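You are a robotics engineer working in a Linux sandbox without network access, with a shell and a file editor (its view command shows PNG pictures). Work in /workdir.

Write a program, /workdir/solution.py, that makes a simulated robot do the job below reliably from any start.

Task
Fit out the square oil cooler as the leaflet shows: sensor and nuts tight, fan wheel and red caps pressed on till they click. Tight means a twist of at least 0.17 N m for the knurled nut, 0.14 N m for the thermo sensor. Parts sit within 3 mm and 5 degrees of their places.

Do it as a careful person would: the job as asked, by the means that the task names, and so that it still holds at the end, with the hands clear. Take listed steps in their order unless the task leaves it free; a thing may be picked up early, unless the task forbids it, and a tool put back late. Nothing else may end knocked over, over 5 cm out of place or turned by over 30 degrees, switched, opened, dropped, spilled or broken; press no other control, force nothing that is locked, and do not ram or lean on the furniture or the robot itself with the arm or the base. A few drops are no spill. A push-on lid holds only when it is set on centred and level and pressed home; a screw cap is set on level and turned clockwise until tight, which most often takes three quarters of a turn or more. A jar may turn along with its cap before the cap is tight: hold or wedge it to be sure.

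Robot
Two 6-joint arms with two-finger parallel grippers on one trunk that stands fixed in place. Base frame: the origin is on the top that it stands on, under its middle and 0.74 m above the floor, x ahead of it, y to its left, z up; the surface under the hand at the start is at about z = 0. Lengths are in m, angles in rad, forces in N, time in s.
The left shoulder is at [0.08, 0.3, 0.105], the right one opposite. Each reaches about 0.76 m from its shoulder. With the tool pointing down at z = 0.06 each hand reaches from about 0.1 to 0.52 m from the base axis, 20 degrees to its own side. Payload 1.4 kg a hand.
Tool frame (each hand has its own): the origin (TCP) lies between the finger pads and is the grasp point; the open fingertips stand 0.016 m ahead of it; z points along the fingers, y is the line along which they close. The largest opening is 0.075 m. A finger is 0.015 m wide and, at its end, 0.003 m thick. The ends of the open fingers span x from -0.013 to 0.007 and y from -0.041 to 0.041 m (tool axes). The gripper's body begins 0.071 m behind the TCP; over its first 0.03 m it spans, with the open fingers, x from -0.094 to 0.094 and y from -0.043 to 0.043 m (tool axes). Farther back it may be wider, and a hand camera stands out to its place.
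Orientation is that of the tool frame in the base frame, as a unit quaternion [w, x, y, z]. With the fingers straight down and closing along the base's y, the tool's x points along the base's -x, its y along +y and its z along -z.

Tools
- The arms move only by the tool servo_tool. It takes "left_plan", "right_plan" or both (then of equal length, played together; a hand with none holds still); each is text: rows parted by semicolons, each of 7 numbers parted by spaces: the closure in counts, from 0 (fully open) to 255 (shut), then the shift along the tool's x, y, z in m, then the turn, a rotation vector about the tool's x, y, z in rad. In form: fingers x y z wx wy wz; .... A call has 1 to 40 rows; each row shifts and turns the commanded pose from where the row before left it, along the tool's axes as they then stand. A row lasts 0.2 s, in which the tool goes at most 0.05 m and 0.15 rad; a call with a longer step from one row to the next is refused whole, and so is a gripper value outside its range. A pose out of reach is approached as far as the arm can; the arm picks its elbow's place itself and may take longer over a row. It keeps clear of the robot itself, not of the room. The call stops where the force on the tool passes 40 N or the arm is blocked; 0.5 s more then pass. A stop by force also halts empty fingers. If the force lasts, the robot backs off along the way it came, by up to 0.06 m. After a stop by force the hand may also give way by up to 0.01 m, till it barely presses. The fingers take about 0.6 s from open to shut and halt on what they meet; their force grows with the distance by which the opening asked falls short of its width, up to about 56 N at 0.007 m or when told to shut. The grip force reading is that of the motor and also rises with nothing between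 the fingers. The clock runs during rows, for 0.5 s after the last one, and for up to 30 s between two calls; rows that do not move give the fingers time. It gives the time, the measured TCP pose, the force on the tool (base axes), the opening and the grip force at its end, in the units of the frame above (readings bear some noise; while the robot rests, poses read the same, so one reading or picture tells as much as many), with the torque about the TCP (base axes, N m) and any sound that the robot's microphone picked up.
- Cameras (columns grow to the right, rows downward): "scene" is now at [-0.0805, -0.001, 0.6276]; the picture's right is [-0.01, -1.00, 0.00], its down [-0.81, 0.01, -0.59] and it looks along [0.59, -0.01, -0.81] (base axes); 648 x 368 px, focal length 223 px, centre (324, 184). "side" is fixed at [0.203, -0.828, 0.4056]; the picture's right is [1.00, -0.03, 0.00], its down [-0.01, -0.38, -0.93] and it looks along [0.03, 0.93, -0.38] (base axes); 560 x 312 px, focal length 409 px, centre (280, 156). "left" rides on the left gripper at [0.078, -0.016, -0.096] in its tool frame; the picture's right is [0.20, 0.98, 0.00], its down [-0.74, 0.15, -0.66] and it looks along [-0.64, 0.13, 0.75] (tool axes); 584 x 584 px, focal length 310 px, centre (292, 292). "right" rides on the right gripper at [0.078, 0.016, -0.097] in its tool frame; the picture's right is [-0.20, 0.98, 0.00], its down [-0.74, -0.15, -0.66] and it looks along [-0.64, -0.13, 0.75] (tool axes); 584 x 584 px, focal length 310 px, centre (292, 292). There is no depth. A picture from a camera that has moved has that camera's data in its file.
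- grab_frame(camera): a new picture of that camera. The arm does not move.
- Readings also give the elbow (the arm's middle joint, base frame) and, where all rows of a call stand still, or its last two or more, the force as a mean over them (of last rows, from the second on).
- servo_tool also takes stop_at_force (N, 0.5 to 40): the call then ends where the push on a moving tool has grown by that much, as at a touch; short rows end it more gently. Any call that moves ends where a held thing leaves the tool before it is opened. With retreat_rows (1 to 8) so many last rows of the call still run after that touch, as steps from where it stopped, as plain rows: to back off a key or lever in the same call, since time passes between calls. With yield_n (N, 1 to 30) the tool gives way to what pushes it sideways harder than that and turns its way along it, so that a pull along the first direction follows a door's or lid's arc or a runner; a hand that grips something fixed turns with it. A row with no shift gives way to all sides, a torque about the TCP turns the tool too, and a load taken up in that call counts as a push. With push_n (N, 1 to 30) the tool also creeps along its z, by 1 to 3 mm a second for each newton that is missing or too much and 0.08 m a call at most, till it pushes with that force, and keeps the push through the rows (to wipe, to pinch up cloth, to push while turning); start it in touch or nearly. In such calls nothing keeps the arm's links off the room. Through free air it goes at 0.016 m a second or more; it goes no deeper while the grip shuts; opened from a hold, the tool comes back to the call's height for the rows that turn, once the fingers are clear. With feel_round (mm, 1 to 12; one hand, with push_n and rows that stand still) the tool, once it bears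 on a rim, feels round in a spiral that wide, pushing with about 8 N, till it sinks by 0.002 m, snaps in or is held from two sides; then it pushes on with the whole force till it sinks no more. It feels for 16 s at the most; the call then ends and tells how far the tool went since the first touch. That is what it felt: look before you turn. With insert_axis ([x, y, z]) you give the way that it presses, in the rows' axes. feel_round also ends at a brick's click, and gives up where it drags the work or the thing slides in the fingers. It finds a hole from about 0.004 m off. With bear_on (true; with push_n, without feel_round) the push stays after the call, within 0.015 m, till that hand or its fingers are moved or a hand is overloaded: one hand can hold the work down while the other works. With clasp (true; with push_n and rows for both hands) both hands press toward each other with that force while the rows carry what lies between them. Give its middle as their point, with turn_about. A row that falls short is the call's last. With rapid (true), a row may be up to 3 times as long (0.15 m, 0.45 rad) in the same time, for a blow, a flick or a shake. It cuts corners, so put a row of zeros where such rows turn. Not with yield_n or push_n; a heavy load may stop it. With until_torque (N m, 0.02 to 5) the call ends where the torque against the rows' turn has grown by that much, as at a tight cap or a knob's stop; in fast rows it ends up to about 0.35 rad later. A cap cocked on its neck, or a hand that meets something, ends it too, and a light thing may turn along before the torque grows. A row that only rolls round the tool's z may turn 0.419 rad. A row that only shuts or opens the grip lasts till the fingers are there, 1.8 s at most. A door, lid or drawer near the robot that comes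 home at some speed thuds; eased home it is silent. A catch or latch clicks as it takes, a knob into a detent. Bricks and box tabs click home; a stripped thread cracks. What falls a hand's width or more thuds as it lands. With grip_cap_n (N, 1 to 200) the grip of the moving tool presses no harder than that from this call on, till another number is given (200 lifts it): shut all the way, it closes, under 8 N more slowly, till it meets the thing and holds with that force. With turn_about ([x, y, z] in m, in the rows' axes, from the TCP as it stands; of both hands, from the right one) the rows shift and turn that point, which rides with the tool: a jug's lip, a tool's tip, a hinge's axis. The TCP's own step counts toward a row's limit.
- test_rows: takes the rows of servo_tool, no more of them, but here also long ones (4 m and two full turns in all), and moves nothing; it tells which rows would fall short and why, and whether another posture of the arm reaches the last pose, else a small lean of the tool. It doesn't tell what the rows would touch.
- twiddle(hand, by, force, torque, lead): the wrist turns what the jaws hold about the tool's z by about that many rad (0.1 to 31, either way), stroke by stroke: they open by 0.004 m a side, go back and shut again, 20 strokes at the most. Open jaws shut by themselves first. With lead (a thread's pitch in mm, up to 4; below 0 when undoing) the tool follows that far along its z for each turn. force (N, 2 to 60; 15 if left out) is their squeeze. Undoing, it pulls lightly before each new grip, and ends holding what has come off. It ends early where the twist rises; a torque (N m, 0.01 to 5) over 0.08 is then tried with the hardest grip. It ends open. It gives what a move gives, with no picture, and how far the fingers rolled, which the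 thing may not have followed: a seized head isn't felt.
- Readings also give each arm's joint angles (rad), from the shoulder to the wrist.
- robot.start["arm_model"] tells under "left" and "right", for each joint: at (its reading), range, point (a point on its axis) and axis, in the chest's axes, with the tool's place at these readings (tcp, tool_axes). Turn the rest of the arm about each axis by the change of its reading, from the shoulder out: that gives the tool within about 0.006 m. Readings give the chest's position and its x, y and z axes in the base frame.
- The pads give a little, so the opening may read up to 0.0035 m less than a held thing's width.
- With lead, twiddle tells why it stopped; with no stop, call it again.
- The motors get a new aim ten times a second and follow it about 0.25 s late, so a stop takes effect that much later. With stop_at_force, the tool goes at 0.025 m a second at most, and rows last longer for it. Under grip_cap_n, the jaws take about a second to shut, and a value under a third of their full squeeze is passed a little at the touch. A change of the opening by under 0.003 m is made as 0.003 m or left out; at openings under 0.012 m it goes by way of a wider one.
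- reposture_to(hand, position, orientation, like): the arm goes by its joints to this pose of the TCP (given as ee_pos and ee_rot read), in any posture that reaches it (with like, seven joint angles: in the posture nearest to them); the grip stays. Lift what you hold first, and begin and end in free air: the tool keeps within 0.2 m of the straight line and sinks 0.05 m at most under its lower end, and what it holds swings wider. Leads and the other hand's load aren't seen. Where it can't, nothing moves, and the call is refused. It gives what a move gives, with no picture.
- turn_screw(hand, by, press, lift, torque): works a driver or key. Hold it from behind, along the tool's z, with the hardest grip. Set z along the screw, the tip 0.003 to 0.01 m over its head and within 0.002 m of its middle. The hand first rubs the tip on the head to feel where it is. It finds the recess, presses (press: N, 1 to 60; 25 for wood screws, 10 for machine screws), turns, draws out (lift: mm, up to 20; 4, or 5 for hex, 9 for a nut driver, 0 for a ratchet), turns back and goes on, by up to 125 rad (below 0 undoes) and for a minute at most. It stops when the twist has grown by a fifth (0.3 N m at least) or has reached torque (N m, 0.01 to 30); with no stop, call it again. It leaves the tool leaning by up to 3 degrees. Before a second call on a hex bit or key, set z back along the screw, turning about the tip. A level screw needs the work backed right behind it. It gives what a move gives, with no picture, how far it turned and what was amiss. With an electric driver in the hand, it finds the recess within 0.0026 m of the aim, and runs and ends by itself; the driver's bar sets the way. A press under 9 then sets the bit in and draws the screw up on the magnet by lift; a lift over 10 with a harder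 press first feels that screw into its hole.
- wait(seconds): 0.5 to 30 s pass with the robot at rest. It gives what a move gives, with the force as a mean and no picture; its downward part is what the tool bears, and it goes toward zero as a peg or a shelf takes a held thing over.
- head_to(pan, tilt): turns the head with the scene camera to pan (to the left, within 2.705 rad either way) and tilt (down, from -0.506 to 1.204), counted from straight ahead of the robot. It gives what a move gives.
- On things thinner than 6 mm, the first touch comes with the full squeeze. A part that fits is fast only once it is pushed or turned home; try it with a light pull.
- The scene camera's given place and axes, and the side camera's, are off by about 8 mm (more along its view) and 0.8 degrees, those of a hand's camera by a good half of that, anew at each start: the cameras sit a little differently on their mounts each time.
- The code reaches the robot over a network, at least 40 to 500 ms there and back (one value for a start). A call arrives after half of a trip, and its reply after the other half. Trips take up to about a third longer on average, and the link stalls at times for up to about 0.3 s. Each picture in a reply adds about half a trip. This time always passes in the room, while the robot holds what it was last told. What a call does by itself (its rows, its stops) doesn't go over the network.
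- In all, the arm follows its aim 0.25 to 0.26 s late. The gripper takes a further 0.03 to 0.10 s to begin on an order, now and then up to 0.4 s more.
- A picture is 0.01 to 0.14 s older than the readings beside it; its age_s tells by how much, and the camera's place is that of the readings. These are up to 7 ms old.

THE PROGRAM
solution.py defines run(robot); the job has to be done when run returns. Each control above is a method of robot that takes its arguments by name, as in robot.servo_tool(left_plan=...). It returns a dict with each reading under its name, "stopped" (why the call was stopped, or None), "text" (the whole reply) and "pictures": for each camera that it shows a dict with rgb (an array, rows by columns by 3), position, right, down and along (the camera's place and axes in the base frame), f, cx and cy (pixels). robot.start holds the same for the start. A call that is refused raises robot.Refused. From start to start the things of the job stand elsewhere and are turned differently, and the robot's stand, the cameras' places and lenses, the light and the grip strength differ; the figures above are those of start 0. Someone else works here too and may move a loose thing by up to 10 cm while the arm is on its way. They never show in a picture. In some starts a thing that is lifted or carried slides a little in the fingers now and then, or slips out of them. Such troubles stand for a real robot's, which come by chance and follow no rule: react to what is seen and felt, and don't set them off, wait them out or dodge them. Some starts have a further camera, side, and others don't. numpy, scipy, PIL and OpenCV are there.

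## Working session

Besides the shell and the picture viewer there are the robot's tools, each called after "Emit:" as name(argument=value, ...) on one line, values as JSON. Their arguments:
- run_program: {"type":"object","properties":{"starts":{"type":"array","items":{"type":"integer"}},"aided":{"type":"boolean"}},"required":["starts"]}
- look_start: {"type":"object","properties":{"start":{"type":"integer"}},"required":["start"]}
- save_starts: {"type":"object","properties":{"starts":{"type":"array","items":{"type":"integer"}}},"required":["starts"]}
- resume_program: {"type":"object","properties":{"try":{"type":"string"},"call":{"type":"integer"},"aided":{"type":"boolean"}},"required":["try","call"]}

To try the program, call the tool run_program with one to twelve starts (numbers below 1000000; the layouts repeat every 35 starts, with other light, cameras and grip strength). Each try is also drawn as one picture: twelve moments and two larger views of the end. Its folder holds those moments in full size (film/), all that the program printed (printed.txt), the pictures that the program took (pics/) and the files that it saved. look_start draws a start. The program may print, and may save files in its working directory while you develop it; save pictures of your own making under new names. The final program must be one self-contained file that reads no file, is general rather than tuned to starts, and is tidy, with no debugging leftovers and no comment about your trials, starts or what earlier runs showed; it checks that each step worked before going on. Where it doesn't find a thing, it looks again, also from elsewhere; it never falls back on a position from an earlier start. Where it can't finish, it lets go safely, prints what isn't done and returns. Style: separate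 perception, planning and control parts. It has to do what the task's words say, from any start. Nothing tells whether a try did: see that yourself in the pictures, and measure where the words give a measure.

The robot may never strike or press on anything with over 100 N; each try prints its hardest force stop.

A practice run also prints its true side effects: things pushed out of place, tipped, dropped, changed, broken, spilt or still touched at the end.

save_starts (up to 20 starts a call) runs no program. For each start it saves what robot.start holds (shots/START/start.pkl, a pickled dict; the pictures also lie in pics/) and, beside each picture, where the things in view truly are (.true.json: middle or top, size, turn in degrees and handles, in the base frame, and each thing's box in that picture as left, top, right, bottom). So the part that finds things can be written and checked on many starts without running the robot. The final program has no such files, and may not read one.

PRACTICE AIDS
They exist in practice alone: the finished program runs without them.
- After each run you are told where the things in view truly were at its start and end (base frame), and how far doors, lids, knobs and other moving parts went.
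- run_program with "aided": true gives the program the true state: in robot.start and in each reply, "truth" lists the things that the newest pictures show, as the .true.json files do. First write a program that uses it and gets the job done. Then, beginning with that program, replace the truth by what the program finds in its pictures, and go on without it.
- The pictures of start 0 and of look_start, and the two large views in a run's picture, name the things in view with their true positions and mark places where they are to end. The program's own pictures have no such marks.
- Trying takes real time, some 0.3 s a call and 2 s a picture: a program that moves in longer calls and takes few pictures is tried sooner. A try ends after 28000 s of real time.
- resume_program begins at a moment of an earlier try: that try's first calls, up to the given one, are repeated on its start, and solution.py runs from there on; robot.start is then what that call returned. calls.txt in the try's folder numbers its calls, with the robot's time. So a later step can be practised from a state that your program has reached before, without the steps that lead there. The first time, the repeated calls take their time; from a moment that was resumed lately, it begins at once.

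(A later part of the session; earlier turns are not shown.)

```bash
cd /workdir && cat ctx.sh; ./ctx.sh 030_start133 "held up" 1 14 8; echo ------; ./ctx.sh 030_start137 "not where it was" 1 12 6
```

```text
#!/bin/bash
# ctx.sh run pattern nth before [after] : compact log round the nth match
n=$(grep -n "$2" runs/$1/out.txt | sed -n "${3}p" | cut -d: -f1)
sed -n "$((n-$4)),$((n+${5:-0}))p" runs/$1/out.txt | grep -vE "${X:-^    (oil cooler|fan shroud|fan motor|fan guard) (ok|NO)}" | sed -E 's/; the commanded.*//; s/ +/ /g; s/ servo//; s/, /,/g; s/\[ /[/g; s/\| tilt/t/; s/ yaw [-0-9.]+$//; s/.until_torque.:/T/; s/,.rapid.: True//; s/.grip_cap_n.:/G/; s/\((left|right) hand\)//; s/pic (l|r)[a-z]+ view/view/; s/ sup / /; s/share //; s/\] \[[-0-9.,]+\] w/] w/; s/ t[0-9]+ / /' | sed -z 's/\n lag/ lag/g; s/\(view [0-9]*\)\n/\1/g' | cut -c1-${W:-170}
#591 l wait 1 {'seconds': 0.5} p [290.9 297.7 272.1] F [0.7,0.2,1.4] w 33.8 0.1  lag [7.6 0. -1.6]
#592 r 1 p [611.9 52.8 23.4] F [3.4,1.2,1.2] w 39.4 0.1 
#593 r 6 p [593.3 43.7 23.5] F [5.5,1.8,1.1] w 39.4 0.1 
#594 l wait 1 {'seconds': 0.5} p [290.9 297.7 272.1] F [1.7,0.5,0.6] w 33.8 0.0  lag [7.2 2.9 -1.2]
#595 r 3 p [581. 37.9 24.4] F [-0.4,-1.6,-1.7] w 39.6 0.1 
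#596 l wait 1 {'seconds': 0.5} p [290.9 297.7 272.1] F [-0.5,0.4,1.0] w 33.8 0.0  lag [-5. -2.9 -20.5]
#597 view 96 FALLFIND knurled nut (619.2 54.9 0.3 t -0.3 -0.3 yaw 0.0) [619. 55. 8.] T0 True true [624. 52.] z[0. 16.] tilt 0 yaw 170.0 cpu 4.6
EXAMINE knurled nut (619.2 54.9 0.3 t -0.3 -0.3 yaw 0.0)
#598 r 2 p [573.5 33.8 24.7] F [-0.4,0.4,-1.7] w 39.6 0.1 
#599 l wait 1 {'seconds': 0.5} p [290.9 297.7 272. ] F [0.9,0.3,1.1] w 33.8 0.1 
PRINT Setback: the arm was held up on its way.
#600 l 1 p [290.9 297. 272.1] F [0.3,0.6,1.0] w 36.7 0.1 
#601 r 1 p [573.4 33.9 24.9] F [-0.8,-0.4,-1.6] w 39.6 0.1 
#602 r 1 p [564.3 30.3 25.9] F [-3.9,-1.9,-0.7] w 39.6 0.0 
#603 l wait 1 {'seconds': 0.5} p [290.9 297. 272.1] F [0.9,0.2,-0.3] w 36.7 0.1 
#604 l wait 1 {'seconds': 0.5} p [290.9 297. 272.1] F [0.9,1.8,0.2] w 36.7 0.0  lag [-9.5 -2.3 -17.8]
LOOK_ABOUT ['knurled nut']
#605 r 20 p [294. -298.8 279.4] F [0.5,1.8,1.5] w 39.6 0.1 
------
#303 view 55#304 l 4 p [163.8 408. 65.7] F [-0.4,-0.5,2.0] w 24.9 0.1  lag [-0.6 1.5 0.5]
#305 l 2 p [163.4 406.9 60.8] F [0.1,0.0,0.9] w 24.9 0.1  lag [-1. 0.4 -0.4]
#306 l 1 {G 50} p [163.5 406. 59.8] F [0.9,0.0,3.0] w 3.8 56.1 
#307 l 5 p [160.9 403.6 97.1] F [-0.4,0.5,-3.8] w 3.8 55.8 
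PLAN left score 0.87 lean 15 seat [0. 0. 57.] cpu 0.0
#308 l 24 p [316.7 211.3 216. ] F [-1.9,1.0,-4.5] w 3.8 56.2 
#309 view 56PRINT Setback: the oil cooler is not where it was.
#310 r 1 p [291.7 -301.5 275.6] F [0.5,0.9,0.3] w 35.7 0.1 
#311 pic scene view 57 FOUND oil cooler (307.8 142.8 -0.0 t 0.0 -0.0 yaw -89.9) true [307. 143.] z[0. 138.] tilt 0
 FOUND thermo sensor (348.2 28.6 47.0 t -0.1 -0.0 yaw -84.7) true [348. 29.] z[47. 82.] tilt 0
 FOUND port cap (267.8 28.4 51.5 t -0.0 -0.0 yaw -19.6) true [268. 29.] z[51. 67.] tilt 0
 FOUND port cap (267.6 256.5 51.6 t -0.0 0.0 yaw -70.2) true [267. 257.] z[51. 67.] tilt 0
```

View /workdir/runs/028_start128/film.png

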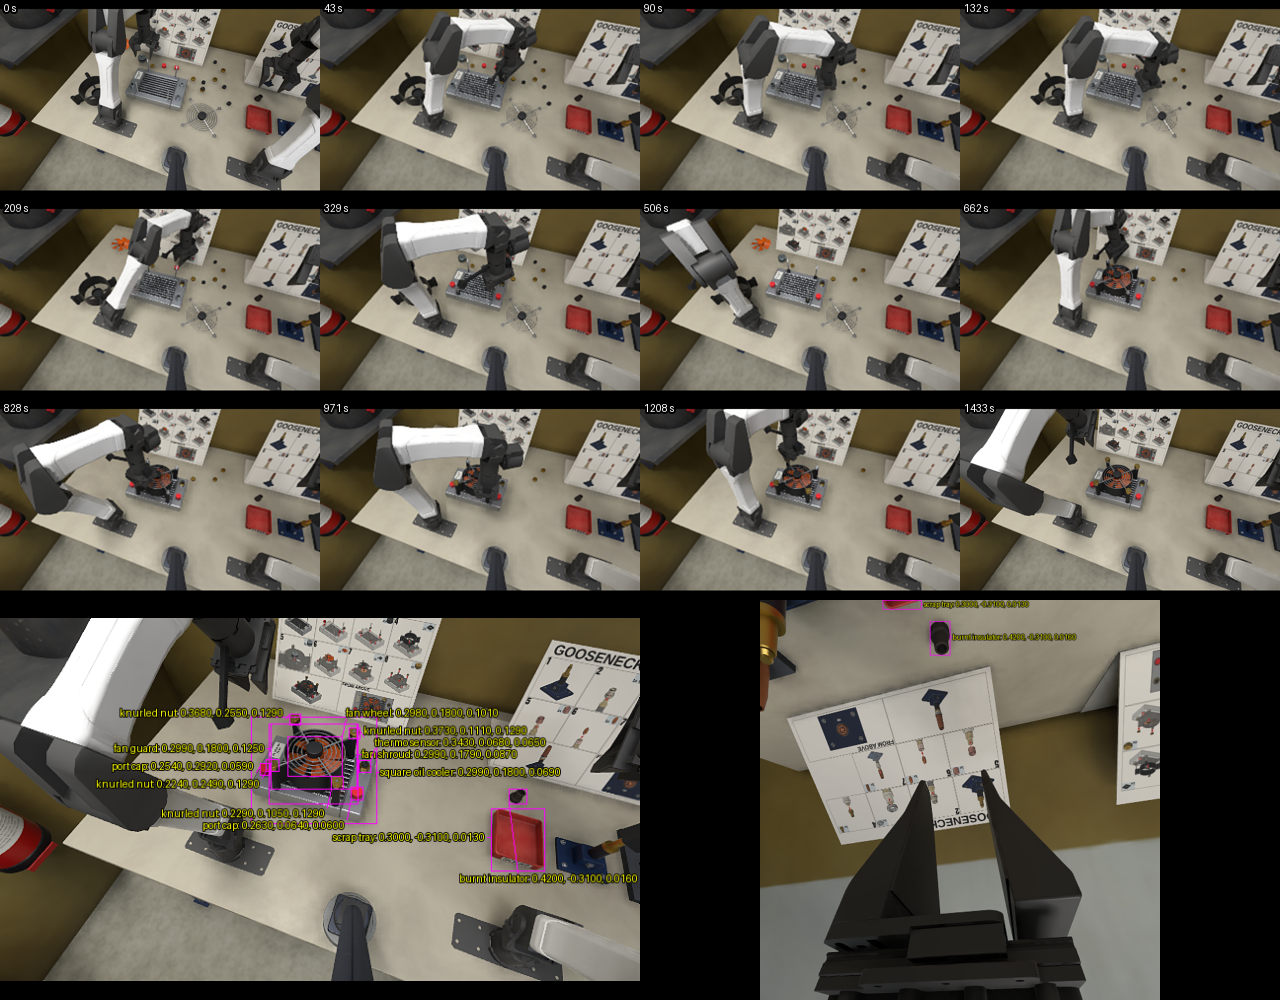

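```bash
cd /workdir && cmp solution.py solution_028.py && python3 -c "import ast,importlib.util as u; s=u.spec_from_file_location('s','solution.py'); m=u.module_from_spec(s); import sys; sys.modules['s']=m; s.loader.exec_module(m); print(m.run)"; tail -30 solution.py
```

```text
<function run at 0x7f9755999da0>

    def persist(self, step, *arguments):
        """Repeats a step until it says that it is done, drawing the hands back after each setback."""
        self.setbacks = min(self.setbacks, 1)
        for hand in self.arms:
            hand.failed.clear()
        for _ in range(40):
            try:
                for arm in self.arms.values():
                    if self.setbacks:
                        arm.withdraw()
                done, self.setbacks = step(*arguments), 0
                if done:
                    return True
            except Setback as setback:
                print(f"Setback: {setback}.")
                self.setbacks += 1
                if self.setbacks > 6:
                    break
        return False


def run(robot):
    job = Job(robot)
    if job.persist(job.survey) and all(job.persist(job.advance, seat) for seat in job.seats):
        print("The oil cooler is fitted out.")
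    else:
        print("Not fitted:", ", ".join(seat.kind.name for seat in job.seats if not seat.done) or "all parts")
    if not job.persist(job.clear_away):
        print("The hands are not clear.")
```

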